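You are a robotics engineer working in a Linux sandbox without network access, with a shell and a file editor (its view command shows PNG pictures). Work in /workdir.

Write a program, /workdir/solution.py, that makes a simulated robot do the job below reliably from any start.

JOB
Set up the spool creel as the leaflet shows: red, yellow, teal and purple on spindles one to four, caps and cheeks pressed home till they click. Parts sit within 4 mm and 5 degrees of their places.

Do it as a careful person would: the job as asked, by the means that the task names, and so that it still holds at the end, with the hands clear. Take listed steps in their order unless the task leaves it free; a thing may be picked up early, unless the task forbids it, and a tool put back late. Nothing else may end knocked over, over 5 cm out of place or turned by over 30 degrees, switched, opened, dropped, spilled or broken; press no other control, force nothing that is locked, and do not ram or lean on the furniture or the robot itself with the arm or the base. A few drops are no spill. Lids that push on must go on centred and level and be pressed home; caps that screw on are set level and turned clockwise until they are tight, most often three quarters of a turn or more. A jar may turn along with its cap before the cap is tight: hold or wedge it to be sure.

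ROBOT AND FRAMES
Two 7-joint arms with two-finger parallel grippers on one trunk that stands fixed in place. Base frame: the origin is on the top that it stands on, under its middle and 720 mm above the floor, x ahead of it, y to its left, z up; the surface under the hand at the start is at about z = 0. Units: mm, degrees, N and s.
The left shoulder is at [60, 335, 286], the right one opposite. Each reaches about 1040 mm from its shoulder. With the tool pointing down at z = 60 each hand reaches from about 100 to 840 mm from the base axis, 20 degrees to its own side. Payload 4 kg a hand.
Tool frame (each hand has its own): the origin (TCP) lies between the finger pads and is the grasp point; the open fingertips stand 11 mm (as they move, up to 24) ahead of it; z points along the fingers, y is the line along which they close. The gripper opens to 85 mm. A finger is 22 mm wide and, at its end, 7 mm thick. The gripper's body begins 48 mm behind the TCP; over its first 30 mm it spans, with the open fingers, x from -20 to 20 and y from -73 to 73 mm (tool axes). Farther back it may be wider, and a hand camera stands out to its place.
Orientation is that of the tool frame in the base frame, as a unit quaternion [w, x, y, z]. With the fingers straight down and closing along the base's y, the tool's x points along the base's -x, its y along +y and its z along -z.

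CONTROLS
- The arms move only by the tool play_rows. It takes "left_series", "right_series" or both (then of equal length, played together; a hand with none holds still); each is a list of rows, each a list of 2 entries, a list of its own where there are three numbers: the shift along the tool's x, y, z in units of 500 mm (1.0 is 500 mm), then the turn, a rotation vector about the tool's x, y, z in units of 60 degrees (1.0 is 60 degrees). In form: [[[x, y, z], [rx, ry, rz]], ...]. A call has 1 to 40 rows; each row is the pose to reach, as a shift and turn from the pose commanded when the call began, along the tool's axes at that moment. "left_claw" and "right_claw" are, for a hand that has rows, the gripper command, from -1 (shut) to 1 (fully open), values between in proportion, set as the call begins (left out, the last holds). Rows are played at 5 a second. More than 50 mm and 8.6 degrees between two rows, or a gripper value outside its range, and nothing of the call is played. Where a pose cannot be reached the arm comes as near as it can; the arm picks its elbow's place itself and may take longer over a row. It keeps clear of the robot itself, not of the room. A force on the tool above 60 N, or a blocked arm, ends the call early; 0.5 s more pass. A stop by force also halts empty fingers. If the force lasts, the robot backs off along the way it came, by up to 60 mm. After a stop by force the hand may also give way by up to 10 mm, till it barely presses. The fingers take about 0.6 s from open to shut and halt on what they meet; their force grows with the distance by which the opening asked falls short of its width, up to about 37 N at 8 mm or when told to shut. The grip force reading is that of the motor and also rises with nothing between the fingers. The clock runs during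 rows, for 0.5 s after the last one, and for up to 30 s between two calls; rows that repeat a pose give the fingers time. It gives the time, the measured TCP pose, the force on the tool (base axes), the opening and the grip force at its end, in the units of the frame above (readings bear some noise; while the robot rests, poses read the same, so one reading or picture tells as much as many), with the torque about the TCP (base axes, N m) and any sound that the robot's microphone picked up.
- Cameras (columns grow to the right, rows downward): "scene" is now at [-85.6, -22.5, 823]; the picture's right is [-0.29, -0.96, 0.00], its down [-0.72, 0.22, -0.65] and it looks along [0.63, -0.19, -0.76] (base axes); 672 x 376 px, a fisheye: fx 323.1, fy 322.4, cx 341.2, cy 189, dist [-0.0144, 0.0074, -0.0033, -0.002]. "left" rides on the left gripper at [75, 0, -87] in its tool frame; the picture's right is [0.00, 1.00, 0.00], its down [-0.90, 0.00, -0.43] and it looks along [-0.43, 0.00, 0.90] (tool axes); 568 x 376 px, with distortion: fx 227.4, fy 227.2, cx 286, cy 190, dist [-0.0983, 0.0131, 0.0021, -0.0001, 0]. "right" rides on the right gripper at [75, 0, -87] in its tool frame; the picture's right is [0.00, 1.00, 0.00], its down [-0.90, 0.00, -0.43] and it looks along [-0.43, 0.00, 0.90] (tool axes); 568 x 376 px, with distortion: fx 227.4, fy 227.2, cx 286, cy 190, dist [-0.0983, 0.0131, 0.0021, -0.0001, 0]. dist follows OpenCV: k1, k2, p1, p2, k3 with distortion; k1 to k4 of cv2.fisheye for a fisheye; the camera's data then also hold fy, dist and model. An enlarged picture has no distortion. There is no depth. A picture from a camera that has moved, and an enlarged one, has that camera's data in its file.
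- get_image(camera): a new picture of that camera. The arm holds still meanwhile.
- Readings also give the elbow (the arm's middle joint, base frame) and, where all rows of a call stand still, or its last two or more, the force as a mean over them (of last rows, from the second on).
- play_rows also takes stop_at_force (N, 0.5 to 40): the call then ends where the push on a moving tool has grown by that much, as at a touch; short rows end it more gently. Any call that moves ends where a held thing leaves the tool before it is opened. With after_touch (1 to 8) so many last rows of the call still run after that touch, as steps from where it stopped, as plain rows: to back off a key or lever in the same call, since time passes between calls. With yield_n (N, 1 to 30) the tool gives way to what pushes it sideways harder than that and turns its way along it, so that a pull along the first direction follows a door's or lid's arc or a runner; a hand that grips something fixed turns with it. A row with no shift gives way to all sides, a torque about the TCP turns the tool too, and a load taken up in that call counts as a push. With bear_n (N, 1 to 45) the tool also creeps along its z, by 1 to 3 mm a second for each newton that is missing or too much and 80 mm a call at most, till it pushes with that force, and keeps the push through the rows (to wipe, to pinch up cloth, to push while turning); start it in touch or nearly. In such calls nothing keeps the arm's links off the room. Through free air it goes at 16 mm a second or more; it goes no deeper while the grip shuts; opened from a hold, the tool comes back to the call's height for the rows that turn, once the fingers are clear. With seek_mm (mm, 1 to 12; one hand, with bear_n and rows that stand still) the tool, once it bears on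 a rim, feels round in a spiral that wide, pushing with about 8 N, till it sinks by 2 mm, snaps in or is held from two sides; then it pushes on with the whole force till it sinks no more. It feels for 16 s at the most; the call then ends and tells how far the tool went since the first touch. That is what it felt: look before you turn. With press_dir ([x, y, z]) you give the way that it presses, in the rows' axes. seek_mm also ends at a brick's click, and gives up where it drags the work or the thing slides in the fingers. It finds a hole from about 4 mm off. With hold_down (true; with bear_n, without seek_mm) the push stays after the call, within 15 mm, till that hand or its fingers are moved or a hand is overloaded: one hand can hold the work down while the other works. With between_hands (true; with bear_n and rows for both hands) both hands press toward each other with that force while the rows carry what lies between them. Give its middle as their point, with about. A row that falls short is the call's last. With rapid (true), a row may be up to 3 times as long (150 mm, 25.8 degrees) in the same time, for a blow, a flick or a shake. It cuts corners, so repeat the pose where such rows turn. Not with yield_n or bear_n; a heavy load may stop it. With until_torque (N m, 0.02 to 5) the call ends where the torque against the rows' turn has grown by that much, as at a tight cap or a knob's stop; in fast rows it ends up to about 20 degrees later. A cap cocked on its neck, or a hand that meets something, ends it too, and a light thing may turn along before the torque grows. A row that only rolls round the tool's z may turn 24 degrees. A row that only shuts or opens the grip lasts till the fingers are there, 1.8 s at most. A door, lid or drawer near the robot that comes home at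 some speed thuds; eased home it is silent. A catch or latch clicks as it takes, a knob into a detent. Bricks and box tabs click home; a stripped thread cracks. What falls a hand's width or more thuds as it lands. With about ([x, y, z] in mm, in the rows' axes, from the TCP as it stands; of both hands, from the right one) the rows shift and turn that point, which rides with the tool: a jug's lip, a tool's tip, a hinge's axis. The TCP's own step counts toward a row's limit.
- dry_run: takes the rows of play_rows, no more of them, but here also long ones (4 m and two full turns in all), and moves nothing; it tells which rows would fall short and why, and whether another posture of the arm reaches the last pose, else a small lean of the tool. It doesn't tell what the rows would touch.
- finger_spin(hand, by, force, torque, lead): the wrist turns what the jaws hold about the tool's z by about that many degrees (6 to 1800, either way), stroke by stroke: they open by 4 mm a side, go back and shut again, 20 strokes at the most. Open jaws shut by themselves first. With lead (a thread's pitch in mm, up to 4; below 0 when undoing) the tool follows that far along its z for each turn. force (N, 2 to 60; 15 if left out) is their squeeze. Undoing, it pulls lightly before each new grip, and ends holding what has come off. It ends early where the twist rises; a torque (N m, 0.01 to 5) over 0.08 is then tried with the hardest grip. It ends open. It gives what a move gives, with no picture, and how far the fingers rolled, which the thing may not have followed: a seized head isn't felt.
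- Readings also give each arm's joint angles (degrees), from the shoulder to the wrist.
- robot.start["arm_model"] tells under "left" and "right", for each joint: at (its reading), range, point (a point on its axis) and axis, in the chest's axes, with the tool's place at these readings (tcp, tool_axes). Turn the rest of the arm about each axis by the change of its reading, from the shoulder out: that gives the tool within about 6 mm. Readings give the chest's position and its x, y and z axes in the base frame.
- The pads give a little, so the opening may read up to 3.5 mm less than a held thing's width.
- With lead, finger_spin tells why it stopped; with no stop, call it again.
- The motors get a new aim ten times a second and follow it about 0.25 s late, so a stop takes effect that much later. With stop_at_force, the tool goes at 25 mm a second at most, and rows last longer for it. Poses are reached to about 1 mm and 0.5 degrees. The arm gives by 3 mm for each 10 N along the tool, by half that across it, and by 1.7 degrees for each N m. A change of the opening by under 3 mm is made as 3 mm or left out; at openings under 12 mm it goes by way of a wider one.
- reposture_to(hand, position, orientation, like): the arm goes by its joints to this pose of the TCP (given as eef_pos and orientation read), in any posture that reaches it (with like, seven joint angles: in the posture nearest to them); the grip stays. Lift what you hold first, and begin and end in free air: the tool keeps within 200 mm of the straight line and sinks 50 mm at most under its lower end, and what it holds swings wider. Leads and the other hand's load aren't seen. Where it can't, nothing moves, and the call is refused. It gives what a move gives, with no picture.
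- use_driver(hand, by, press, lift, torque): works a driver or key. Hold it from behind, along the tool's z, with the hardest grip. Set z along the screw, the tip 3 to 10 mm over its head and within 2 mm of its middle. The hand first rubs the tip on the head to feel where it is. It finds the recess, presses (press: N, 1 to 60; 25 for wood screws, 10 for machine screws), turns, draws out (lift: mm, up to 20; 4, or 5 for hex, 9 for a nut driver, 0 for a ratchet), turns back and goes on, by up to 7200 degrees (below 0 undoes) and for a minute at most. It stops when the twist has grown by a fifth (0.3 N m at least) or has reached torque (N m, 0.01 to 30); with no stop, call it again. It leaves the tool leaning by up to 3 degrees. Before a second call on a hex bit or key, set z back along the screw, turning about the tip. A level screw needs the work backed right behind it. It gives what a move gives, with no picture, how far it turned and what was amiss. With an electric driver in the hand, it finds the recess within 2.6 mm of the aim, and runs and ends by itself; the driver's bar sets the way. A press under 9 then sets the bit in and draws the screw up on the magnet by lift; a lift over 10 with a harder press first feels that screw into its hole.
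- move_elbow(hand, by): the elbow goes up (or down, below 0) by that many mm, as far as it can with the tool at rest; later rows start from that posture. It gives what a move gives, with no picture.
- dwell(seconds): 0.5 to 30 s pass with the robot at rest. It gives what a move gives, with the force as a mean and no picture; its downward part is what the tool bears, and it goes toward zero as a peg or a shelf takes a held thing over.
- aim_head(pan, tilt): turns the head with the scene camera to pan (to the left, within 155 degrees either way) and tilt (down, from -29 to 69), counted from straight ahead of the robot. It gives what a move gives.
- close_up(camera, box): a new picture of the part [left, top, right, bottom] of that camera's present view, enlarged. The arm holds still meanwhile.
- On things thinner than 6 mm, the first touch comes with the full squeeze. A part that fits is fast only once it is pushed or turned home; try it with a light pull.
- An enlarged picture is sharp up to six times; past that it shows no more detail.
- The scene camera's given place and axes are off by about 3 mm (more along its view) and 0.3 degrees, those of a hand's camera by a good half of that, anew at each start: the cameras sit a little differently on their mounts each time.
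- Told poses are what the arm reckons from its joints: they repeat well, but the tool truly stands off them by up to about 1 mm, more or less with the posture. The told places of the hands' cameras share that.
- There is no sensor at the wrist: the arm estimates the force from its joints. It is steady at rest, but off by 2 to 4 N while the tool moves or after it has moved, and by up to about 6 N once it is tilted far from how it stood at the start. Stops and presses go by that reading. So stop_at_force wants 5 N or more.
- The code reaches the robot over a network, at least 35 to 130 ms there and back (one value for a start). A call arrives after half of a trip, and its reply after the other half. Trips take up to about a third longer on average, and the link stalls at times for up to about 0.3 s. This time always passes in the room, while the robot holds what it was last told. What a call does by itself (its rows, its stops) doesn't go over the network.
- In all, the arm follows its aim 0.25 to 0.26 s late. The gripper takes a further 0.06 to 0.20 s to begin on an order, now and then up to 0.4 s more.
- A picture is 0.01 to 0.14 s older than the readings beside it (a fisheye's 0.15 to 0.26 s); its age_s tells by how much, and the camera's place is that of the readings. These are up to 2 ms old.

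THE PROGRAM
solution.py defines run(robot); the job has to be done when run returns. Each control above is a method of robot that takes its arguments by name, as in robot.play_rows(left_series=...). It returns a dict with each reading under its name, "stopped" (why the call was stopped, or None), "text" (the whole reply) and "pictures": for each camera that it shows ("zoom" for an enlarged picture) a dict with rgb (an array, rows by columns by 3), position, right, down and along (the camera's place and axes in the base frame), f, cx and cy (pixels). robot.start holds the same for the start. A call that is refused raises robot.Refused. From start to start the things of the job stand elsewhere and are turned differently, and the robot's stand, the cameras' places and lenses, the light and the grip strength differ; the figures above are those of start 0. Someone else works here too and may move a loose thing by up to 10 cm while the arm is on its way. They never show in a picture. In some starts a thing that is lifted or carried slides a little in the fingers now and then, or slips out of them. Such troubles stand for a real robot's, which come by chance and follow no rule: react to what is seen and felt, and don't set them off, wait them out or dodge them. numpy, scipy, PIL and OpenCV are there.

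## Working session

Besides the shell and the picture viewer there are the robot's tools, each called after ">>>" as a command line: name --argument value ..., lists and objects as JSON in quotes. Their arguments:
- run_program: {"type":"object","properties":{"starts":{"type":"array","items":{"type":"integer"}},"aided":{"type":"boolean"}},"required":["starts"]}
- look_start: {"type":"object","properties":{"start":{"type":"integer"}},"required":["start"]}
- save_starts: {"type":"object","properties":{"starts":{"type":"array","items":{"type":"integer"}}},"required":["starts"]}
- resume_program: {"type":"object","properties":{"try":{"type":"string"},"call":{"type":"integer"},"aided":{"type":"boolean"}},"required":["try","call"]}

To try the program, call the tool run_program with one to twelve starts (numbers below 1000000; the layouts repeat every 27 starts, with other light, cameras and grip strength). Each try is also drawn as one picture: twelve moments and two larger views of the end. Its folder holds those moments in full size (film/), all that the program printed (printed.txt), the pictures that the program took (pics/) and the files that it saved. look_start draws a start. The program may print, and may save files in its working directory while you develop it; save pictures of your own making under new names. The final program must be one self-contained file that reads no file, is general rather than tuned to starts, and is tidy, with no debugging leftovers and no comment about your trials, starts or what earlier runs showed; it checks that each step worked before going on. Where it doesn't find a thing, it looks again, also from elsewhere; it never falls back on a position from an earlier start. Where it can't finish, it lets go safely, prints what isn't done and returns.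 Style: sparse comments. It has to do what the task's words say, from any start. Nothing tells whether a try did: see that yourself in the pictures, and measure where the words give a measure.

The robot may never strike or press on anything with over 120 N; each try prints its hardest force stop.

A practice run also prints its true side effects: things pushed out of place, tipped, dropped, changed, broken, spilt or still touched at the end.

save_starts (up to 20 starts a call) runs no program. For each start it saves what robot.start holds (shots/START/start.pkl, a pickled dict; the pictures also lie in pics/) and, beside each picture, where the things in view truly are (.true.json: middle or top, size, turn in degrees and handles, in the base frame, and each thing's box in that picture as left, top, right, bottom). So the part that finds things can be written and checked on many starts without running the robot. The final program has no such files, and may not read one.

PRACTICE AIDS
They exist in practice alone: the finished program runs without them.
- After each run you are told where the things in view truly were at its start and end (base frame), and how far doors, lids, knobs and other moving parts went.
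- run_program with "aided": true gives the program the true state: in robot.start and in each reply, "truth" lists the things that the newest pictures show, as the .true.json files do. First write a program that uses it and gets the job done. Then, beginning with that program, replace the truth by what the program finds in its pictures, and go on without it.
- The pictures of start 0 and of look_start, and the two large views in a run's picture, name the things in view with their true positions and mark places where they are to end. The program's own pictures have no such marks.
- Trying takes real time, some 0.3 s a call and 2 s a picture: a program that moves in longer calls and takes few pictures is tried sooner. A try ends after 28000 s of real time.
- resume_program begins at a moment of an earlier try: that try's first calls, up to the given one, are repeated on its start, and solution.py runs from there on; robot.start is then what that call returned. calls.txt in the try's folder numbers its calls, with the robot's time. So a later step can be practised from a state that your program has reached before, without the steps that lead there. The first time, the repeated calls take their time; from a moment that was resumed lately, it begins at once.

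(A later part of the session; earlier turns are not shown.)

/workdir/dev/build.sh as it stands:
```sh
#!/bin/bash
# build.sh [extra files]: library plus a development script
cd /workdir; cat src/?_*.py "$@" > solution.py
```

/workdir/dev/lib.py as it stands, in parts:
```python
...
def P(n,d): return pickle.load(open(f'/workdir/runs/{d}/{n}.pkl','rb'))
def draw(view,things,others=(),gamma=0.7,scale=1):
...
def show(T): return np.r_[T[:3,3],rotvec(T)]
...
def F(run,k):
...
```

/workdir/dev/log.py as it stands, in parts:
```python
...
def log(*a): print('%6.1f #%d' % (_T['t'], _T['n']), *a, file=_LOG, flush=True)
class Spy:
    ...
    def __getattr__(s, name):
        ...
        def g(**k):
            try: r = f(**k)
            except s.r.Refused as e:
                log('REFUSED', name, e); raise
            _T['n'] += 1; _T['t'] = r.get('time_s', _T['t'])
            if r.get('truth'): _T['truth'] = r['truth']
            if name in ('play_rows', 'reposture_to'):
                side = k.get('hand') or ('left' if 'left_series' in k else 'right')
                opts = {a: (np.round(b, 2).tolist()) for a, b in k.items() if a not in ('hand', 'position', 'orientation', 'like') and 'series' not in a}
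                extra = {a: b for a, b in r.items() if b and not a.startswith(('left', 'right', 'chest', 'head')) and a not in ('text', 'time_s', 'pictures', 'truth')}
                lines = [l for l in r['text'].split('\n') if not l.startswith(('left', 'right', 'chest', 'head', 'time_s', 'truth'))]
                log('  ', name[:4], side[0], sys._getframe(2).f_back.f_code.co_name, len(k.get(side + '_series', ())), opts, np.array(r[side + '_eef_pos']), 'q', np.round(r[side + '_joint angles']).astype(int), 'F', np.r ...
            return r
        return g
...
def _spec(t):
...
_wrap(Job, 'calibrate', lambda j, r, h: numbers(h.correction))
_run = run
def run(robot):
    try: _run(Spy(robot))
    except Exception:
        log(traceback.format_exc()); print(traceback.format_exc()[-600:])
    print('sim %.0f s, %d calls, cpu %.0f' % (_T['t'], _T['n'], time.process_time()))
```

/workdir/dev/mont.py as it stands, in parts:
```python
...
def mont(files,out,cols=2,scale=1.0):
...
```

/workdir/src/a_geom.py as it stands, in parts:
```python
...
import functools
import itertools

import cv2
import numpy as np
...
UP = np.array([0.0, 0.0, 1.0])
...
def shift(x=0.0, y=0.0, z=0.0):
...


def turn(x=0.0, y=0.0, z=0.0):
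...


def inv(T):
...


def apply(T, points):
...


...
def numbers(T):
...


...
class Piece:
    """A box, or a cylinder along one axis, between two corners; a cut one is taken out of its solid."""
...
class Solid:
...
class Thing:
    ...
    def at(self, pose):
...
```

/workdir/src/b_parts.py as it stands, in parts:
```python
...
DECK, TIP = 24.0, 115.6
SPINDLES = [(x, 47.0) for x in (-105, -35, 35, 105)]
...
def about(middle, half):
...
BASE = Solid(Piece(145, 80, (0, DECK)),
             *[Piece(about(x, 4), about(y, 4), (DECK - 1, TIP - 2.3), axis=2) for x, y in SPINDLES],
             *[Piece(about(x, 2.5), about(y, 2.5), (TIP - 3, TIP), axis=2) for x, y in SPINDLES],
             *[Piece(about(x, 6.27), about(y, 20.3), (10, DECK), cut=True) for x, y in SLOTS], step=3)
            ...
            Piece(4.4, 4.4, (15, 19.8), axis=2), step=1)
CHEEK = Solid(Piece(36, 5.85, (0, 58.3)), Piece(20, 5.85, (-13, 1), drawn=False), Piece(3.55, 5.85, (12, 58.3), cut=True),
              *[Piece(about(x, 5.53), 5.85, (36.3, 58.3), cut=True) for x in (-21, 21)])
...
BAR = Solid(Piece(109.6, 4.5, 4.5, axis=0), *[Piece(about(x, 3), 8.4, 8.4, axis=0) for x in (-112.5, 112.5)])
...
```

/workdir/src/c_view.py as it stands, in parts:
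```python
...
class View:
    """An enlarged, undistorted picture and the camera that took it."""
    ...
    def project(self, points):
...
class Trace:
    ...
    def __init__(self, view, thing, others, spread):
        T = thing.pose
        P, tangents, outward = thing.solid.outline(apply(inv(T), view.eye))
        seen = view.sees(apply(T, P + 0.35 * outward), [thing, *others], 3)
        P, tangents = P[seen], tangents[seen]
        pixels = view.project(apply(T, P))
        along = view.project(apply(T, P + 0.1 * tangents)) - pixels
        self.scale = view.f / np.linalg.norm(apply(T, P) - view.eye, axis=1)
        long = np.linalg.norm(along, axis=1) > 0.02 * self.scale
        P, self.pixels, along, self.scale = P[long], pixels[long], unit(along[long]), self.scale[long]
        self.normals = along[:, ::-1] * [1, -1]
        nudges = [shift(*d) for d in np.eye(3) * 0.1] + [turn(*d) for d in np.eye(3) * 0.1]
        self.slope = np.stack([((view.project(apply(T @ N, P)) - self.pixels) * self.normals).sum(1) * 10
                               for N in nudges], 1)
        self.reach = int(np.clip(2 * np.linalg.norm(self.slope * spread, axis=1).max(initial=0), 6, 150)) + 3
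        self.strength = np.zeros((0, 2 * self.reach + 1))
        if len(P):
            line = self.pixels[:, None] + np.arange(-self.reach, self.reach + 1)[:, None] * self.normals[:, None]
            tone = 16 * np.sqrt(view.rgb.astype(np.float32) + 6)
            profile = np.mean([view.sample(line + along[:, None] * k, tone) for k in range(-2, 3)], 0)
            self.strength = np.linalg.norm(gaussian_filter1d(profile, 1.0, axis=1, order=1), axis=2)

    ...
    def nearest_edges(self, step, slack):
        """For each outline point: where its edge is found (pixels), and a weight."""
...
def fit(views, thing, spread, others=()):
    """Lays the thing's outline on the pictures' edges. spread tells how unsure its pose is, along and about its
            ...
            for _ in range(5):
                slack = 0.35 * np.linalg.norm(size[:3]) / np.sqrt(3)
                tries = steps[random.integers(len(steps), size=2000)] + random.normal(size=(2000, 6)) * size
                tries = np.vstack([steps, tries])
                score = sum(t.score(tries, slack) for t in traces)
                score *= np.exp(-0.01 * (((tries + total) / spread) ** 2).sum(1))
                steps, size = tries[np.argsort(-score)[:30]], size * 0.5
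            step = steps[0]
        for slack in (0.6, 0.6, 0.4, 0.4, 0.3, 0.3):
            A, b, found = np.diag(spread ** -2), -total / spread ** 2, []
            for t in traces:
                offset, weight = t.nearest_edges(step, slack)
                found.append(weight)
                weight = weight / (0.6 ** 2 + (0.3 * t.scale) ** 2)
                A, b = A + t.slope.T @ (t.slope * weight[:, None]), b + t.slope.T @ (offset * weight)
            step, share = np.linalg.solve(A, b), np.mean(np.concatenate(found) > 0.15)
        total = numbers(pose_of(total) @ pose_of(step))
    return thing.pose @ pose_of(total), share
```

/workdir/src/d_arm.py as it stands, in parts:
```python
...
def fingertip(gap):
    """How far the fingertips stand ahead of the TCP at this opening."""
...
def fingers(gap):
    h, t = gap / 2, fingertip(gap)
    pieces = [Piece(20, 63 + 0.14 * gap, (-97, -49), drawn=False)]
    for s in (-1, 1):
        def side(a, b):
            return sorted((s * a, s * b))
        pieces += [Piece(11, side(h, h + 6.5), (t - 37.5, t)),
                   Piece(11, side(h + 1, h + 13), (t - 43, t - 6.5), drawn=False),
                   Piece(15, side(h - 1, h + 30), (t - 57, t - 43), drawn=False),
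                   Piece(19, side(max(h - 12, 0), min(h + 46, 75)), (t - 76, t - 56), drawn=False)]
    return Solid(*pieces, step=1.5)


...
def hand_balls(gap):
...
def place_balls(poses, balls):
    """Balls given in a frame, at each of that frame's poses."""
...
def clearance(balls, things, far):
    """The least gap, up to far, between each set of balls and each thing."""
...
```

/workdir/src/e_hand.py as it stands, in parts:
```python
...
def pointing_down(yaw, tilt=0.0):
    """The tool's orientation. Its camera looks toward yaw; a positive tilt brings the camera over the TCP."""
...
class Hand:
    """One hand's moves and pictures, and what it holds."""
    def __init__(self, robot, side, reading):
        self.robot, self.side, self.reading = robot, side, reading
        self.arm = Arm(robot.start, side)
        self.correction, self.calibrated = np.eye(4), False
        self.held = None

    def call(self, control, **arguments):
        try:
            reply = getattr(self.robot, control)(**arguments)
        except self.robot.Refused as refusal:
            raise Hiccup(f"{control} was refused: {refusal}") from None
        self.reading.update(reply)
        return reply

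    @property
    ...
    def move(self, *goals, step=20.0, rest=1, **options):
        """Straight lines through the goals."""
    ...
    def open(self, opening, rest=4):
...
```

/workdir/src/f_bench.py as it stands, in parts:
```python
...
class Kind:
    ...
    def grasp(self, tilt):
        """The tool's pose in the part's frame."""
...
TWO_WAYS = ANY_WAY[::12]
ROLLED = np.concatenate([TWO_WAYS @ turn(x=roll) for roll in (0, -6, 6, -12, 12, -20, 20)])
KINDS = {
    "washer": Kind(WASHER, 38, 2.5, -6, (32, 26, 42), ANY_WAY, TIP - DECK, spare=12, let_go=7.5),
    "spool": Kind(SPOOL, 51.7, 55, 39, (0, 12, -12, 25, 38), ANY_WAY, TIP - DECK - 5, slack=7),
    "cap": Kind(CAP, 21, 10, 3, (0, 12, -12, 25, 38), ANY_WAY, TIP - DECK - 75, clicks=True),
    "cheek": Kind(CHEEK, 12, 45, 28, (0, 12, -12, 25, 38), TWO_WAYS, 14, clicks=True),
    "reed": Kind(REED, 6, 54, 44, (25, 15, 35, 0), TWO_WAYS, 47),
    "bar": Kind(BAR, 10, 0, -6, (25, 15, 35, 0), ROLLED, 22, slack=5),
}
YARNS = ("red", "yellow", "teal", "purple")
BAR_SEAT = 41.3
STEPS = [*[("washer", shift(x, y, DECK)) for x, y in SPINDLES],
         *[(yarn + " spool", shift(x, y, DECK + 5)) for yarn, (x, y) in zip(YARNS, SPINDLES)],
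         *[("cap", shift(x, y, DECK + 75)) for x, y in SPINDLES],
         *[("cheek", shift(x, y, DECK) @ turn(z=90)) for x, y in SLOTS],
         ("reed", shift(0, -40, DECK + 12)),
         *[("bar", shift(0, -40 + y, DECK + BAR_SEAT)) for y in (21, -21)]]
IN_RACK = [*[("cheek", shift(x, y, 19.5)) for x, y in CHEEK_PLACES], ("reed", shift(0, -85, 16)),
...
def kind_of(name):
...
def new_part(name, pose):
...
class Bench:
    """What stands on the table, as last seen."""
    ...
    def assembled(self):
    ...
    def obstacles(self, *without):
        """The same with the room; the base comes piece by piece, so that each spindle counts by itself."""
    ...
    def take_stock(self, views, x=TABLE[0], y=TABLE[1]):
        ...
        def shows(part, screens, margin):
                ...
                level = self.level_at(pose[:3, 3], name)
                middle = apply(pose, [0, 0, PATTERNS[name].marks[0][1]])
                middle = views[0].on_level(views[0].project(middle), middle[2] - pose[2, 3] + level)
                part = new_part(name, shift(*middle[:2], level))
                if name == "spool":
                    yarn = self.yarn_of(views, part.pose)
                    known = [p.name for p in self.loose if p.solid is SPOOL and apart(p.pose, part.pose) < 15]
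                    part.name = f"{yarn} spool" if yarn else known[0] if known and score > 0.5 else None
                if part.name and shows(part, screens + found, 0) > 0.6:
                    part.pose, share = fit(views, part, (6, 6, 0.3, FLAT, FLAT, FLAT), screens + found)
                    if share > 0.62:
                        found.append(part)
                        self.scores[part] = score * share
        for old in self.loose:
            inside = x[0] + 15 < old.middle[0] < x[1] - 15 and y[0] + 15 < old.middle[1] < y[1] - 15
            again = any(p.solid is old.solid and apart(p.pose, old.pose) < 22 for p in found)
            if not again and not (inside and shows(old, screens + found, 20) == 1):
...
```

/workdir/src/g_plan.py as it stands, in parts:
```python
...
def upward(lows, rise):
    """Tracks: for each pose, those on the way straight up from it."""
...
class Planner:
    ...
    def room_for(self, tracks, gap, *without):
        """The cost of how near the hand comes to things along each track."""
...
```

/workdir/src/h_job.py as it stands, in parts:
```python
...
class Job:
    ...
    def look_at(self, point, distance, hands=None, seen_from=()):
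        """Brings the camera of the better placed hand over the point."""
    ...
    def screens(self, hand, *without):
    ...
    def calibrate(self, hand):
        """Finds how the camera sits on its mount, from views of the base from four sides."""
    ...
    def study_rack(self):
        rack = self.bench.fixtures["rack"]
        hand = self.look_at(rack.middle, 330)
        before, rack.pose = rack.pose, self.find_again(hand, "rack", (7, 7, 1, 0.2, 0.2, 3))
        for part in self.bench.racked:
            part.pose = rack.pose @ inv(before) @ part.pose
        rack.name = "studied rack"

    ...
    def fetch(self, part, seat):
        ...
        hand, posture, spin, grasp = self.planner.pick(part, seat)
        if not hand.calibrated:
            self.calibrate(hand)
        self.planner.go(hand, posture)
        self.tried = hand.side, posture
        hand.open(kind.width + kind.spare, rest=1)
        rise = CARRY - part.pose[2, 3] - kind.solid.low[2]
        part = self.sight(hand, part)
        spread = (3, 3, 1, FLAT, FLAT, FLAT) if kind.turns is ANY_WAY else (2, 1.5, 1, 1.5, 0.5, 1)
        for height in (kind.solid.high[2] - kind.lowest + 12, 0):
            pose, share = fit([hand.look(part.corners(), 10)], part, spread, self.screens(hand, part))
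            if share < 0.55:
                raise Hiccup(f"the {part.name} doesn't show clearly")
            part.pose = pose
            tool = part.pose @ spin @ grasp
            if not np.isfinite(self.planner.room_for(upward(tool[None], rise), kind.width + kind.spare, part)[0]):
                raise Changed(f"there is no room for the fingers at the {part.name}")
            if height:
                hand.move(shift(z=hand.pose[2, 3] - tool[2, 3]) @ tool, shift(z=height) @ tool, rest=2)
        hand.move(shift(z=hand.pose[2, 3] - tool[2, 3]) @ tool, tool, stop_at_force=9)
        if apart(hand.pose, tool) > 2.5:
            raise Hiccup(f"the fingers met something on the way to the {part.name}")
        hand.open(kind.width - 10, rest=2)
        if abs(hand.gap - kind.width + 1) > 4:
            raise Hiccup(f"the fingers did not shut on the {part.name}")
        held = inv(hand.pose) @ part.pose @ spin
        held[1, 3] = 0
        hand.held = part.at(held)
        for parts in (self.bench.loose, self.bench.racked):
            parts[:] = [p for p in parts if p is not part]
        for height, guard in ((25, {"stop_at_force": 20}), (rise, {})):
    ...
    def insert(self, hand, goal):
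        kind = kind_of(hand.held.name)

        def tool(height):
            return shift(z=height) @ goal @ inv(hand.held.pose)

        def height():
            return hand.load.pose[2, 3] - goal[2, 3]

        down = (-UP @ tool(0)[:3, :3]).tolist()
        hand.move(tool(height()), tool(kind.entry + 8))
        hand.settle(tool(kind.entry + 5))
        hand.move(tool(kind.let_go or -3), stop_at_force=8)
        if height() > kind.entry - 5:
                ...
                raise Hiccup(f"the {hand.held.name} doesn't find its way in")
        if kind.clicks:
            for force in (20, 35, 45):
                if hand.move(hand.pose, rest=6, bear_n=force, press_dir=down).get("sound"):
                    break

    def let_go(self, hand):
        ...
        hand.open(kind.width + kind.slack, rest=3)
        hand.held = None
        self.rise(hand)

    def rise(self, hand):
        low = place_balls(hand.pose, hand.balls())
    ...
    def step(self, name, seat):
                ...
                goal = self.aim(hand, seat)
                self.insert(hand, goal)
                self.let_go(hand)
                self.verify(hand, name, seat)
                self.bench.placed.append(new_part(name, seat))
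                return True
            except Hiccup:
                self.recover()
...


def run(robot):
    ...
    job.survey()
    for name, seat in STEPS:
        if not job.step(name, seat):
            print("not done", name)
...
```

View /tmp/m.png

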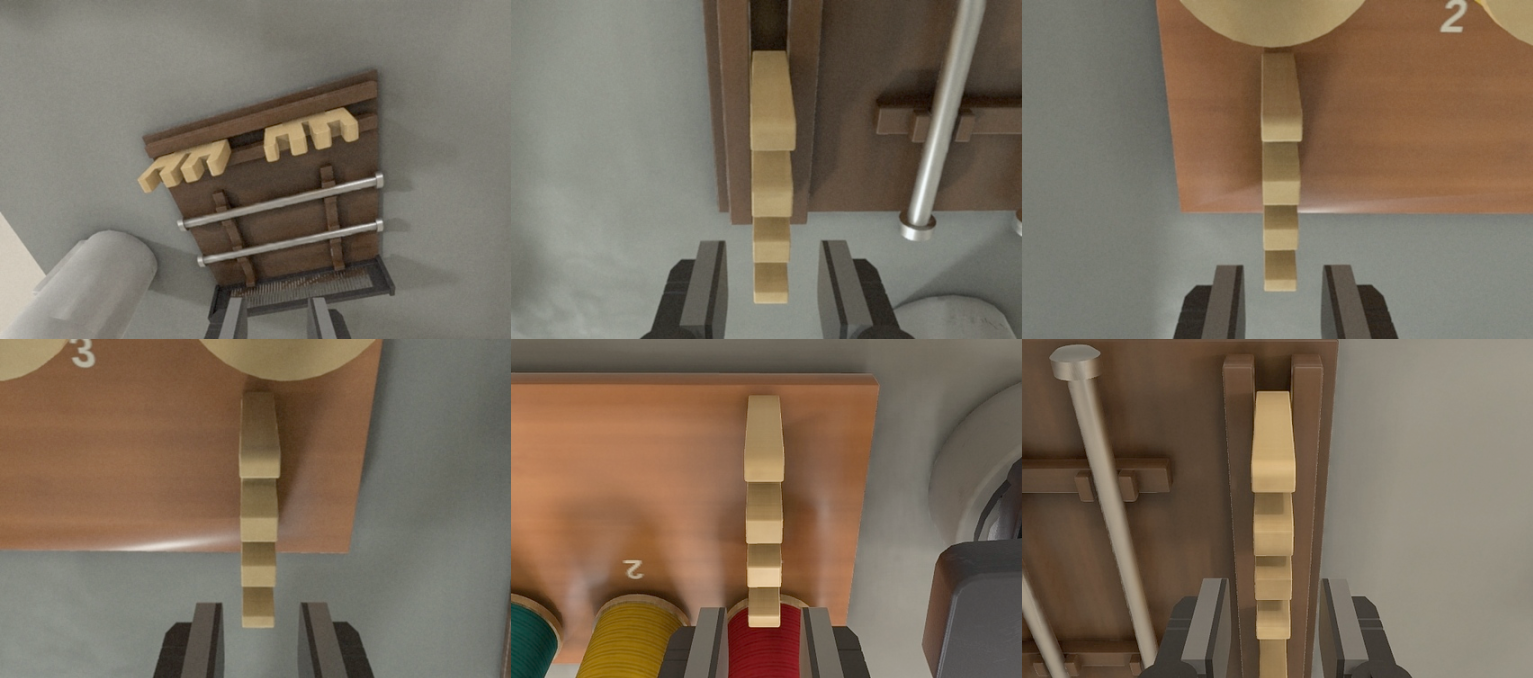

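```bash
cd /workdir; cat > dev/e2.py <<'E'

import pickle
def run(robot):
    reading=dict(robot.start)
    hand=Hand.__new__(Hand); hand.robot,hand.side,hand.reading=robot,'left',reading
    hand.move(shift(z=100)@hand.pose); hand.open(85)
    for k,T in enumerate([shift(298,-90,135)@pointing_down(90,-35), shift(298,80,135)@pointing_down(-90,-35)]):
        for G in (shift(z=130)@T,T,shift(z=130)@T):
            try: hand.call('reposture_to',hand='left',position=G[:3,3].tolist(),orientation=np.roll(Rotation.from_matrix(G[:3,:3]).as_quat(),1).tolist())
            except Hiccup as e: print(e); break
            if G is T:
                p=robot.close_up(camera='left',box=[214,140,354,240])
                pickle.dump(dict(p['pictures']['zoom']),open('z%d.pkl'%k,'wb'))
                print([t for t in p['truth'] if 'cheek' in t['name']] if isinstance(p['truth'],list) else p['truth'])
E
dev/build.sh dev/e2.py
```

```text
(no output)
```

>>> resume_program --try "011_start3" --call 376 --aided true

```text
start 3: the program ran to its end; ended at 671 s after 10 calls; force stops 0; side effects: none; picture: runs/013_start3/film.png
truly, at the start (base frame, mm): creel base middle [338.0, 94.0, 58.0], turned -90.0 degrees; felt brake washer middle [244.0, 462.0, 19.0], turned -90.0 degrees; red yarn spool middle [179.0, 242.0, 35.0], turned 104.0 degrees; felt brake washer middle [298.0, 462.0, 19.0], turned -90.0 degrees; yellow yarn spool middle [264.0, 338.0, 35.0], turned 65.0 degrees; felt brake washer middle [352.0, 462.0, 19.0], turned -90.0 degrees; teal yarn spool middle [171.0, 117.0, 35.0], turned -57.0 degrees; felt brake washer middle [406.0, 462.0, 19.0], turned -90.0 degrees; purple yarn spool middle [262.0, 611.0, 35.0], turned -137.0 degrees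; tension bar middle [271.0, -238.0, 21.0], turned -76.0 degrees; tension bar middle [284.0, -291.0, 21.0], turned -76.0 degrees; reed middle [297.0, -345.0, 47.0], turned 14.0 degrees; stop cap middle [338.0, 300.0, 10.0], turned -146.0 degrees; stop cap middle [369.0, 369.0, 10.0], turned -12.0 degrees; stop cap middle [362.0, 609.0, 10.0], turned -31.0 degrees; stop cap middle [586.0, 420.0, 10.0], turned 137.0 degrees
truly, at the end (base frame, mm): creel base middle [338.0, 94.0, 58.0], turned -90.0 degrees; red yarn spool middle [384.0, 198.0, 65.0], turned 30.0 degrees; yellow yarn spool middle [384.0, 129.0, 65.0], turned 95.0 degrees; teal yarn spool middle [384.0, 59.0, 65.0], turned -102.0 degrees; purple yarn spool middle [386.0, -10.0, 65.0], turned 119.0 degrees; tension bar middle [271.0, -238.0, 21.0], turned -76.0 degrees; tension bar middle [284.0, -291.0, 21.0], turned -76.0 degrees; reed middle [297.0, -345.0, 47.0], turned 14.0 degrees; stop cap middle [385.0, -11.0, 114.0], turned 159.0 degrees; stop cap middle [386.0, 59.0, 114.0], turned -41.0 degrees; stop cap middle [384.0, 199.0, 114.0], turned 71.0 degrees; slotted cheek middle [298.0, 194.0, 48.0], turned -89.0 degrees; slotted cheek middle [299.0, -6.0, 47.0], turned -89.0 degrees; leaflet middle [602.0, 59.0, 133.0], turned -86.0 degrees; gate parts rest middle [277.0, -263.0, 15.0], turned -76.0 degrees
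[{'name': 'slotted cheek', 'centre': [298.0, 194.0, 48.0], 'size': [12.0, 72.0, 73.0], 'yaw': -89.0, 'tilt': 0, 'foot_top_z': [11.0, 84.0]}, {'name': 'slotted cheek', 'centre': [299.0, -6.0, 47.0], 'size': [12.0, 72.0, 73.0], 'yaw': -89.0, 'tilt': 0, 'foot_top_z': [10.0, 83.0]}]
[{'name': 'slotted cheek', 'centre': [298.0, 194.0, 48.0], 'size': [12.0, 72.0, 73.0], 'yaw': -89.0, 'tilt': 0, 'foot_top_z': [11.0, 84.0]}, {'name': 'slotted cheek', 'centre': [299.0, -6.0, 47.0], 'size': [12.0, 72.0, 73.0], 'yaw': -89.0, 'tilt': 0, 'foot_top_z': [10.0, 83.0]}]
```

```bash
cd /workdir/dev; python3 - <<'E'
from lib import *
ims=[]
for k,T in enumerate([shift(299,-6,24.5),shift(299,-6,24.5)]):
    v=View(P('z%d'%k,'013_start3'))
    t=Thing(CHEEK,T)
    t.pose,sh=fit([v],t,(2,2,2,.5,.5,1)); print(show(t.pose),sh)
    ims.append(draw(v,[t],scale=1.4))
mont(ims,'/tmp/m.png',2,1)
E
```

```text
[295.01  -6.24  23.58   0.18  -0.27   0.89] 0.8783783783783784
[298.69  -7.94  23.94  -0.68   0.41   1.01] 0.9214092140921409
```

View /tmp/m.png

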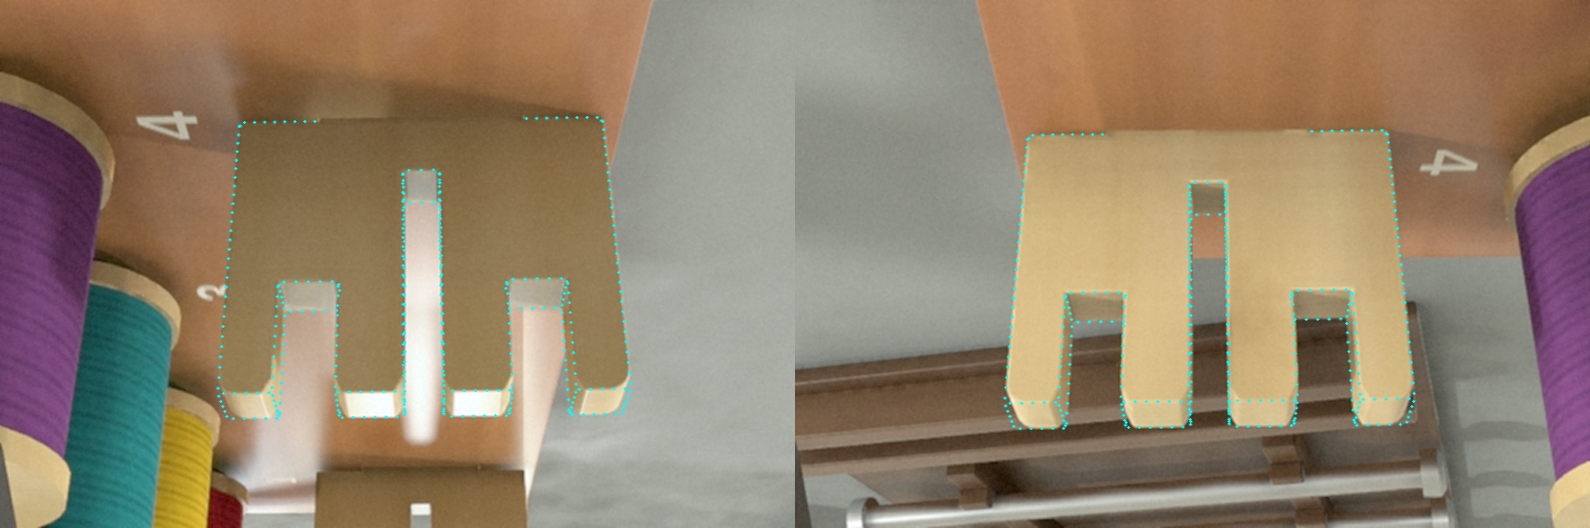

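```bash
cd /workdir; python3 - <<'E'
import re
s=open('src/b_parts.py').read()
old=s[s.index("CHEEK = Solid("):s.index("REED = ")]
new='''CHEEK = Solid(Piece(36, 5.85, (0, 12)), Piece(20, 5.85, (-13, 1), drawn=False),
              *[Piece(about(x, 16.2), 5.85, (12, 36.3)) for x in (-19.8, 19.8)],
              *[Piece(about(s * x, half - inset), 5.85, (36.3, top)) for s in (-1, 1)
                for x, half in ((9.55, 5.95), (31.25, 4.75)) for inset, top in ((0, 54.3), (1.5, 58.3))])
'''
open('src/b_parts.py','w').write(s.replace(old,new))
E
cd dev; python3 - <<'E'
from lib import *
print(len(CHEEK.balls))
for r,ks in (('011_start3',(103,104,105,109,110,111,112,116)),('011_start11',(104,105,106,110,111,112,113,117))):
  for k in ks:
    vs,t,sp,o=F(r,k)
    if t.name!='cheek': continue
    t.solid=CHEEK
    pose,sh=fit(vs,t,sp,o); print(r,k,'%.2f'%sh,numbers(inv(t.pose)@pose),pose[:3,3])
ims=[]
for k,T in enumerate([shift(299,-6,24.5),shift(299,-6,24.5)]):
    v=View(P('z%d'%k,'013_start3'))
    t=Thing(CHEEK,T)
    t.pose,sh=fit([v],t,(2,2,2,.5,.5,1)); print(show(t.pose),sh)
    ims.append(draw(v,[t],scale=1.4))
for r,k in (('011_start3',105),('011_start3',104)):
    vs,t,sp,o=F(r,k); t.solid=CHEEK; t.pose=fit(vs,t,sp,o)[0]; ims.append(draw(vs[0],[t],o,scale=1.4))
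mont(ims,'/tmp/m.png',2,1)
E
```

```text
196
011_start3 103 0.88 [ 1.43  1.8   1.96  0.13 -1.28 -0.18] [ 191.49 -185.64   20.64]
011_start3 104 0.88 [ 0.58  0.29  1.39  0.34 -0.35  0.05] [ 193.29 -185.2    22.01]
011_start3 105 0.88 [ 4.92  0.15 -1.91 -0.49 -1.99 -0.17] [250.7  167.63 149.52]
011_start3 109 0.90 [ 3.6   0.29  3.67  0.49 -1.71  0.89] [299.28 193.37  27.41]
011_start3 110 0.87 [ 1.86  1.27  2.06  0.39 -1.29 -0.41] [ 298.8  -159.56   21.26]
011_start3 111 0.87 [ 0.28  0.41  1.02  0.26 -0.38 -0.05] [ 300.49 -159.29   22.31]
011_start3 112 0.88 [ 5.16  0.3  -2.15  0.04 -1.97 -0.79] [250.96 -29.84 149.75]
011_start3 116 0.90 [ 1.55 -0.54  0.67 -0.38 -1.15  0.86] [298.16  -7.22  24.79]
011_start11 104 0.91 [ 0.31  0.11  2.45  0.1  -0.11 -0.33] [ 263.83 -250.84   20.9 ]
011_start11 105 0.90 [-0.9  -0.09  0.32  0.04  1.42  0.04] [ 262.31 -250.84   21.13]
011_start11 106 0.83 [ 1.94  0.6   0.9  -0.28 -0.05  0.08] [108.28  21.03 151.98]
011_start11 110 0.86 [-3.55  0.05  2.18  0.13  2.01  0.1 ] [129.2  -24.47  27.03]
011_start11 111 0.87 [ 1.26  0.78  2.41  0.53 -1.09 -0.2 ] [ 374.62 -256.86   20.97]
011_start11 112 0.86 [ 1.49  0.17  1.88 -0.12 -0.77 -0.16] [ 377.37 -256.75   22.82]
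011_start11 113 0.92 [ 2.17 -0.77 -0.17  0.46 -2.44  0.83] [345.82 -78.91 150.89]
011_start11 117 0.82 [ 2.89 -0.66  2.89  0.07 -0.61 -0.3 ] [328.16 -33.85  27.88]
[295.03  -6.45  23.75   0.35  -0.24   1.01] 0.9119804400977995
[298.68  -7.67  24.16  -0.72   0.41   1.02] 0.8899755501222494
```

View /tmp/m.png

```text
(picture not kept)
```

```bash
cd /workdir; python3 - <<'E'
s=open('src/c_view.py').read()
s=s.replace('''        P, tangents = P[seen], tangents[seen]
''','''        P, tangents, outward = P[seen], tangents[seen], outward[seen]
''')
s=s.replace('''        self.reach = int(''','''        self.swell = ((view.project(apply(T, P + 0.1 * outward[long])) - self.pixels) * self.normals).sum(1) * 10
        self.reach = int(''')
old=s[s.index("        for slack in (0.6, 0.6"):s.index("        total = numbers(")]
new='''        for slack in (0.6, 0.6, 0.4, 0.4, 0.3, 0.3):
            A, b, found = np.diag(np.r_[spread, 0.2] ** -2), np.r_[-total / spread ** 2, 0], []
            for t in traces:
                offset, weight = t.nearest_edges(step, slack)
                found.append(weight)
                weight, slope = weight / (0.6 ** 2 + (0.3 * t.scale) ** 2), np.c_[t.slope, t.swell]
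                A, b = A + slope.T @ (slope * weight[:, None]), b + slope.T @ (offset * weight)
            step, share = np.linalg.solve(A, b)[:6], np.mean(np.concatenate(found) > 0.15)
'''
open('src/c_view.py','w').write(s.replace(old,new))
s=open('src/b_parts.py').read()
open('src/b_parts.py','w').write(s.replace('5.85','6'))
E
cd dev; cat > c2.py <<'E'
from lib import *
ims=[]
for r,ks in (('011_start3',(103,104,105,109,110,111,112,116)),('011_start11',(104,105,106,110,111,112,113,117))):
  for k in ks:
    vs,t,sp,o=F(r,k)
    if t.name!='cheek': continue
    t.solid=CHEEK
    pose,sh=fit(vs,t,sp,o); print(r,k,'%.2f'%sh,numbers(inv(t.pose)@pose),pose[:3,3])
    if k in (104,109): ims.append(draw(vs[0],[t.at(pose)],o,scale=1.3))
mont(ims,'/tmp/m.png',2,1)
E
python3 c2.py
```

```text
011_start3 103 0.89 [-0.28  2.02 -0.3   0.28 -0.36 -0.4 ] [ 189.79 -185.85   18.37]
011_start3 104 0.85 [-0.53  0.37  0.48  0.42 -0.02 -0.05] [ 192.22 -185.38   21.07]
011_start3 105 0.89 [ 4.85 -0.16 -1.96 -0.32 -1.79 -0.79] [250.77 167.94 149.46]
011_start3 109 0.89 [ 1.07 -0.08  1.18  0.25 -0.93  0.91] [296.75 193.    24.92]
011_start3 110 0.89 [-0.18  1.15 -0.74  0.31 -0.25 -0.32] [ 296.87 -160.17   18.45]
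011_start3 111 0.85 [-1.33  0.36 -0.31  0.25  0.1  -0.03] [ 298.97 -159.73   20.94]
011_start3 112 0.86 [ 5.05  0.48 -2.03  0.08 -1.97 -0.24] [251.07 -30.02 149.88]
011_start3 116 0.90 [-1.77 -0.57 -2.09 -0.25  0.33  0.62] [294.84  -7.26  22.03]
011_start11 104 0.90 [ 1.93  0.06 -0.83  0.08  0.27 -0.35] [ 265.45 -250.99   17.62]
011_start11 105 0.96 [ 2.09 -0.15 -2.25 -0.05  0.39  0.02] [ 265.29 -251.1    18.56]
011_start11 106 0.83 [ 3.72  0.57  0.27 -0.37 -0.83  0.05] [108.44  22.8  151.35]
011_start11 110 0.87 [ 0.37  0.04 -1.34  0.1   0.51  0.1 ] [129.51 -20.57  23.51]
011_start11 111 0.92 [-0.59  0.49 -0.17  0.37 -0.18 -0.08] [ 372.75 -257.04   18.4 ]
011_start11 112 0.87 [-2.31 -0.19 -0.93 -0.38  0.62 -0.08] [ 373.61 -256.84   19.94]
011_start11 113 0.90 [ 2.51 -0.85 -1.02  0.47 -1.84  0.67] [345.72 -79.24 150.03]
011_start11 117 0.84 [-0.05 -0.6  -1.51  0.11 -0.35 -0.31] [327.89 -36.78  23.48]
```

```bash
cd /workdir/dev; python3 - <<'E'
from lib import *
ims=[]
for r,k,gap in (('011_start3',105,11.9),('011_start3',109,20.5)):
    vs,t,sp,o=F(r,k); v=vs[0]; T=v.screens[0].pose; v.screens=[]
    h,tt=gap/2,fingertip(gap); ps=[]
    for s in (-1,1):
        side=lambda a,b: sorted((s*a,s*b))
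        ps+=[Piece(11,side(h,h+6.5),(tt-37.5,tt)),Piece(7.5,side(h+1,h+13),(tt-43,tt-6.5))]
    im=draw(v,[Thing(Solid(*ps,step=1),T)],scale=3,gamma=.5)
    ims.append(im[-700 if k==105 else -400:,450:1250])
mont(ims,'/tmp/m.png',2,1)
E
```

```text
(no output)
```

View /tmp/m.png

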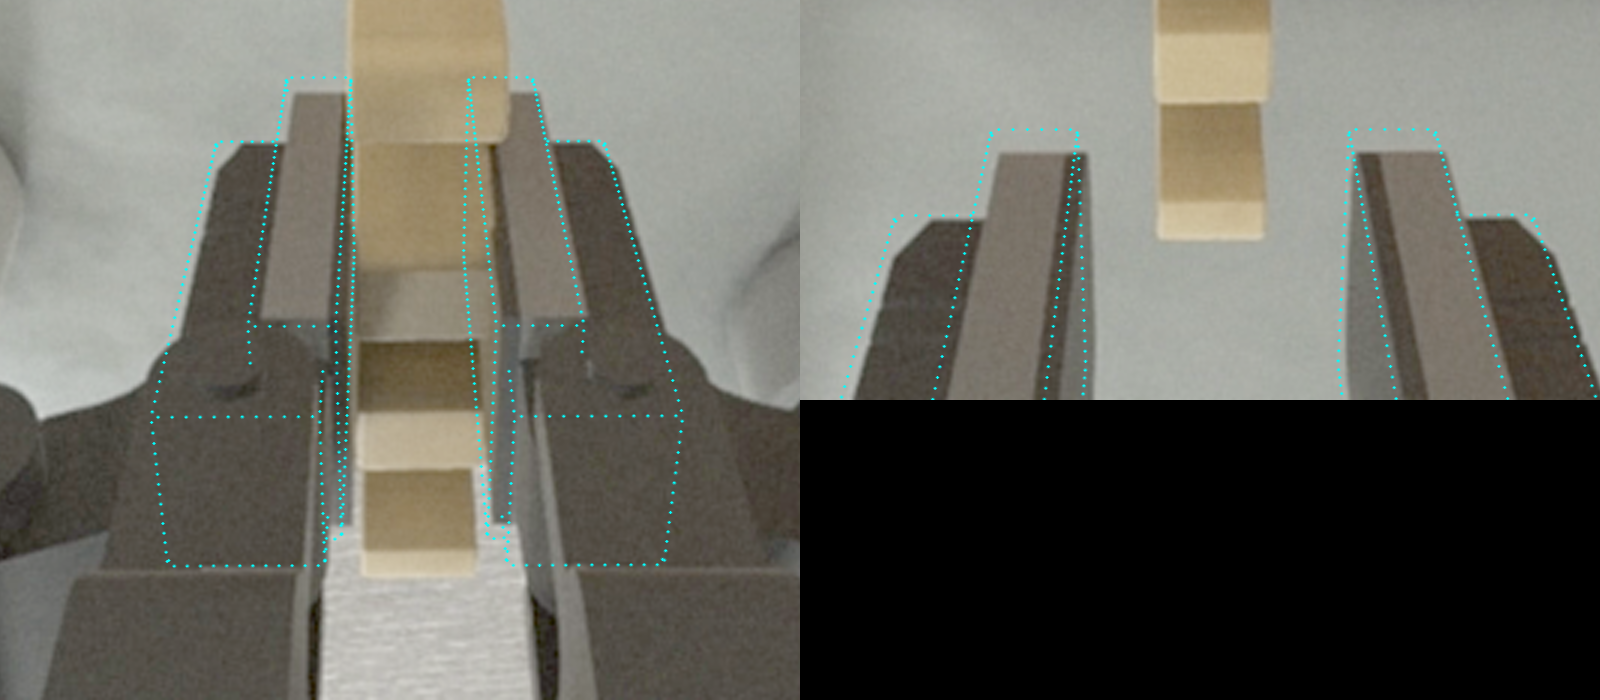

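```bash
cd /workdir; python3 - <<'E'
def sub(f,*pairs):
    s=open(f).read()
    for a,b in zip(pairs[::2],pairs[1::2]):
        assert s.count(a)==1,(f,a,s.count(a))
        s=s.replace(a,b)
    open(f,'w').write(s)
open('dev/sub.py','w').write('''def sub(f,*pairs):
    s=open(f).read()
    for a,b in zip(pairs[::2],pairs[1::2]):
        assert s.count(a)==1,(f,a,s.count(a))
        s=s.replace(a,b)
    open(f,'w').write(s)
def between(f,a,b,new):
    s=open(f).read(); i=s.index(a); j=s.index(b,i) if b else len(s)
    open(f,'w').write(s[:i]+new+s[j:])
''')
sub('src/a_geom.py','import itertools\n','import itertools\nimport re\n')
sub('src/d_arm.py','Piece(11, side(h + 1, h + 13), (t - 43, t - 6.5), drawn=False),',
'''Piece(8, side(h + 1, h + 10.8), (t - 43, t - 6.5), drawn=False),
                   Piece(8, side(h + 1, h + 12.7), (t - 43, t - 9), drawn=False),''')
sub('src/e_hand.py','        self.held = None\n','        self.held, self.sounds = None, []\n',
'        self.reading.update(reply)\n','        self.reading.update(reply)\n        self.sounds += re.findall("snap|pop", str(reply.get("heard")))\n')
sub('src/f_bench.py','(0, -6, 6, -12, 12, -20, 20)','(0, -8, 8, -14, 14, -20, 20, -28, 28)',
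'ANY_WAY, TIP - DECK, spare=12, let_go=7.5)','ANY_WAY, TIP - 25.5, spare=12, let_go=6)',
'ANY_WAY, TIP - DECK - 5, slack=7)','ANY_WAY, TIP - 30, slack=7)',
'ANY_WAY, TIP - DECK - 75, clicks','ANY_WAY, TIP - 103.5, clicks',
'Kind(BAR, 10, 0, -6, (25, 15, 35, 0), ROLLED, 22, slack=5)','Kind(BAR, 9.5, 0, -6, (0, 12, 25), ROLLED, 21, slack=3, let_go=3)',
'BAR_SEAT = 41.3\n','',
'shift(x, y, DECK)) for x, y in SPINDLES]','shift(x, y, 25.5)) for x, y in SPINDLES]',
'shift(x, y, DECK + 5))','shift(x, y, 30))','shift(x, y, DECK + 75)','shift(x, y, 103.5)','shift(x, y, DECK) @','shift(x, y, 24.5) @',
'DECK + 12','36.5','DECK + BAR_SEAT','65.5',
'''                if part.name and shows(part, screens + found, 0) > 0.6:''',
'''                mounted = any(np.linalg.norm((p.middle - part.middle)[:2]) < 25 for p in self.assembled() if p.solid is part.solid)
                if part.name and not mounted and shows(part, screens + found, 0) > 0.6:''')
sub('src/h_job.py','hand.open(kind.width - 10, rest=2)','hand.open(0, rest=2)',
'(2, 1.5, 1, 1.5, 0.5, 1)','(3, 1.5, 0.5, 1.5, 0.2, 1)',
'''        hand = self.look_at(rack.middle, 330)
''','''        hand = self.look_at(rack.middle, 330)
        if not hand.calibrated:
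            self.calibrate(hand)
            self.look_at(rack.middle, 330, [hand])
''',
'''        if kind.clicks:
            for force in (20, 35, 45):
                if hand.move(hand.pose, rest=6, bear_n=force, press_dir=down).get("sound"):
                    break
''','''
    def press(self, hand, part):
        """Presses a part home from above with the shut fingertips."""
        lean = np.clip(-hand.pose[2, 0] / 0.08, -1, 1)
        tool = hand.pose
        tool[:3, 3] += apply(part.pose, part.solid.high * UP) - apply(tool, [11 * lean, 0, fingertip(0)])
        hand.move(shift(z=max(14, hand.pose[2, 3] - tool[2, 3])) @ hand.pose @ shift(z=0) if False else shift(z=tool[2, 3] + 14 - hand.pose[2, 3]) @ hand.pose)
        hand.open(0, rest=1)
        hand.move(shift(z=10) @ tool, shift(z=-8) @ tool, stop_at_force=8)
        for force in (30, 45):
            hand.move(hand.pose, rest=7, bear_n=force, press_dir=(-UP @ tool[:3, :3]).tolist())
            if hand.sounds[-1:] == ["snap"]:
                break
        hand.move(shift(z=12) @ tool)
        hand.open(kind_of(part.name).width + 14, rest=1)
''',
'''        hand.held = None
        self.rise(hand)

''','''        hand.held = None

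''',
'''                self.let_go(hand)
''','''                self.let_go(hand)
                if kind_of(name).clicks and hand.sounds[-1:] != ["snap"]:
                    self.press(hand, new_part(name, goal))
                self.rise(hand)
''',
'''                self.insert(hand, goal)
''','''                hand.sounds.clear()
                self.insert(hand, goal)
''',
'''    for name, seat in STEPS:
''','''    for name, seat in STEPS[len(job.bench.placed):]:
''')
sub('src/h_job.py','shift(z=max(14, hand.pose[2, 3] - tool[2, 3])) @ hand.pose @ shift(z=0) if False else ','')
sub('dev/log.py',"""                extra = {a: b for a, b in r.items() if b and not a.startswith(('left', 'right', 'chest', 'head')) and a not in ('text', 'time_s', 'pictures', 'truth')}
                lines = [l for l in r['text'].split('\\n') if not l.startswith(('left', 'right', 'chest', 'head', 'time_s', 'truth'))]
""","""                extra = {a: b for a, b in r.items() if b and not a.startswith(('left', 'right', 'chest', 'head ', 'stopped')) and a not in ('text', 'time_s', 'pictures', 'truth')}
                lines = ['STOP' if 'changed by as much' in r['stopped'] else 'STOP ' + r['stopped'][:150]] if r['stopped'] else []
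                opts.pop('press_dir', 0)
""",
"""_run = run
""","""def _dump(job):
    b = job.bench
    d = dict(n=_T['n'], start={k: v for k, v in job.robot.start.items() if k in ('arm_model', 'chest position', 'chest axes')},
             pictures={k: {a: (c.shape if a == 'rgb' else c) for a, c in dict(p).items()} for k, p in job.robot.start['pictures'].items()},
             fixtures={k: _spec(t) for k, t in b.fixtures.items()}, spots=b.spots, unseen=b.unseen,
             hands=[(h.correction, h.calibrated) for h in job.hands], scores=[b.scores.get(p, 1) for p in b.loose],
             **{k: [_spec(t) for t in getattr(b, k)] for k in ('room', 'loose', 'racked', 'placed')})
    os.makedirs('state', exist_ok=True); pickle.dump(d, open('state/%d.pkl' % _T['n'], 'wb'))
def _unspec(s):
    sol, pose, name = s
    return Thing(globals()[sol] if isinstance(sol, str) else Solid(*[Piece(*zip(m - h, m + h), axis=a, cut=c, drawn=d) for m, h, a, c, d in sol]), pose, name)
def _load(job):
    d, b = _STATE, job.bench
    b.fixtures = {k: _unspec(t) for k, t in d['fixtures'].items()}; b.spots, b.unseen = d['spots'], d['unseen']
    for k in ('room', 'loose', 'racked', 'placed'): setattr(b, k, [_unspec(t) for t in d[k]])
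    b.scores = {**dict(zip(b.loose, d['scores'])), **{k: 9 for k in b.fixtures}}
    for h, (c, ok) in zip(job.hands, d['hands']): h.correction, h.calibrated = c, ok
    _T['n'] = d['n']
_step = Job.step
def _step2(self, *a):
    _dump(self); return _step(self, *a)
Job.step = _step2
_STATE = None
_run = run
""",
"""    try: _run(Spy(robot))
""","""    spy = Spy(robot)
    if _STATE:
        spy.start = {**robot.start, **_STATE['start'], 'pictures': {k: {**p, 'rgb': np.zeros(p['rgb'], 'u1')} for k, p in _STATE['pictures'].items()}}
        Job.survey = _load
    try: _run(spy)
""")
open('dev/resume.sh','w').write('''#!/bin/bash
# resume.sh RUN CALL [extra files]: dev build that begins with the state dumped at that call
cd /workdir; r=$1; n=$2; shift 2
python3 -c "
import base64,zlib
print('import base64, zlib; _STATE = pickle.loads(zlib.decompress(base64.b64decode(%r)))' % base64.b64encode(zlib.compress(open('runs/$r/state/$n.pkl','rb').read())))" > /tmp/state.py
dev/build.sh dev/log.py /tmp/state.py "$@"
''')
E
chmod +x dev/resume.sh; cd dev; python3 - <<'E'
from lib import *
class H: pass
b=Bench([]); b.fixtures['base']=Thing(BASE,np.eye(4)); pl=Planner(b)
for n in (15,16):
  b.placed=[new_part(a,s) for a,s in STEPS[:n]]
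  k=KINDS['bar']
  for tilt in (0,12,25):
    seats=STEPS[n][1]@k.turns
    tr=upward(shift(z=k.let_go)@seats@k.grasp(tilt),70)
    g=clearance(place_balls(tr,hand_balls(12)),b.obstacles(),18)
    print(n,tilt,g.min(1)[::2], pl.room_for(tr,12)[::2])
E
```

```text
15 0 [-36.69 -44.88 -31.96 -38.01 -34.2  -32.08 -34.89 -35.58 -24.92] [inf inf inf inf inf inf inf inf inf]
15 12 [-44.98 -42.45 -26.15 -43.68 -25.54 -28.48 -24.26 -28.49 -23.87] [inf inf inf inf inf inf inf inf inf]
15 25 [-24.74 -37.83 -24.62 -25.7  -23.61 -26.4  -22.1  -27.14 -19.94] [inf inf inf inf inf inf inf inf inf]
16 0 [-26.3  -35.62 -18.24 -42.46 -10.44 -43.83  -1.84 -44.18  -1.65] [inf inf inf inf inf inf inf inf inf]
16 12 [-20.86 -34.45 -17.41 -45.56  -8.93 -46.8   -1.76 -43.84  -1.82] [inf inf inf inf inf inf inf inf inf]
16 25 [-10.97 -15.21  -3.95 -17.2   -1.67 -28.47  -1.89 -34.35  -1.94] [inf inf inf inf inf inf inf inf inf]
```

```bash
cd /workdir/dev; cat > b1.py <<'E'
from lib import *
b=Bench([]); B=shift(340,94)@turn(z=-90); b.fixtures['base']=Thing(BASE,B); pl=Planner(b)
for n in (15,16):
  b.placed=[new_part(a,s) for a,s in STEPS[:n]]
  k=KINDS['bar']
  for tilt in (0,12,25):
    seats=B@STEPS[n][1]@k.turns
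    tr=upward(shift(z=k.let_go)@seats@k.grasp(tilt),70)
    ob=b.obstacles()
    g=clearance(place_balls(tr,hand_balls(12)),ob,18)
    print(n,tilt,g.min(1)[::2], [ob[i].name[-4:] for i in g.argmin(1)[::2]], pl.room_for(tr,12)[::2])
E
python3 b1.py
```

```text
15 0 [-0.65 -0.05 -4.86  0.63 -7.8  -2.31 -7.98 -8.25 -7.33] ['reed', 'reed', 'reed', 'reed', 'reed', 'pool', 'reed', 'pool', 'reed'] [  inf   inf   inf 28.31   inf   inf   inf   inf   inf]
15 12 [-0.65 -0.7  -4.77 -3.46 -7.15 -5.68 -8.7  -9.16 -7.84] ['reed', 'cap', 'reed', 'cap', 'reed', 'cap', 'reed', 'pool', 'reed'] [inf inf inf inf inf inf inf inf inf]
15 25 [ -0.65  -3.59  -4.89  -8.37  -7.86 -12.55  -8.67 -17.11  -8.41] ['reed', 'cap', 'reed', 'cap', 'reed', 'cap', 'reed', 'cap', 'reed'] [inf inf inf inf inf inf inf inf inf]
16 0 [-0.65 -4.86 -0.05 -7.8   0.63 -7.98  1.5  -7.33  2.94] ['reed', 'reed', 'reed', 'reed', 'reed', 'reed', 'reed', 'reed', 'reed'] [  inf   inf   inf   inf  8.91   inf  9.65   inf 11.11]
16 12 [-0.65 -4.77  0.01 -7.15  0.73 -8.7   1.65 -7.84  3.14] ['reed', 'reed', 'reed', 'reed', 'reed', 'reed', 'reed', 'reed', 'reed'] [  inf   inf   inf   inf  8.83   inf  9.53   inf 10.96]
16 25 [-0.65 -4.89  0.01 -7.86  0.73 -8.67  1.64 -8.41  3.14] ['reed', 'reed', 'reed', 'reed', 'reed', 'reed', 'reed', 'reed', 'reed'] [  inf   inf   inf   inf  8.83   inf  9.53   inf 10.96]
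```

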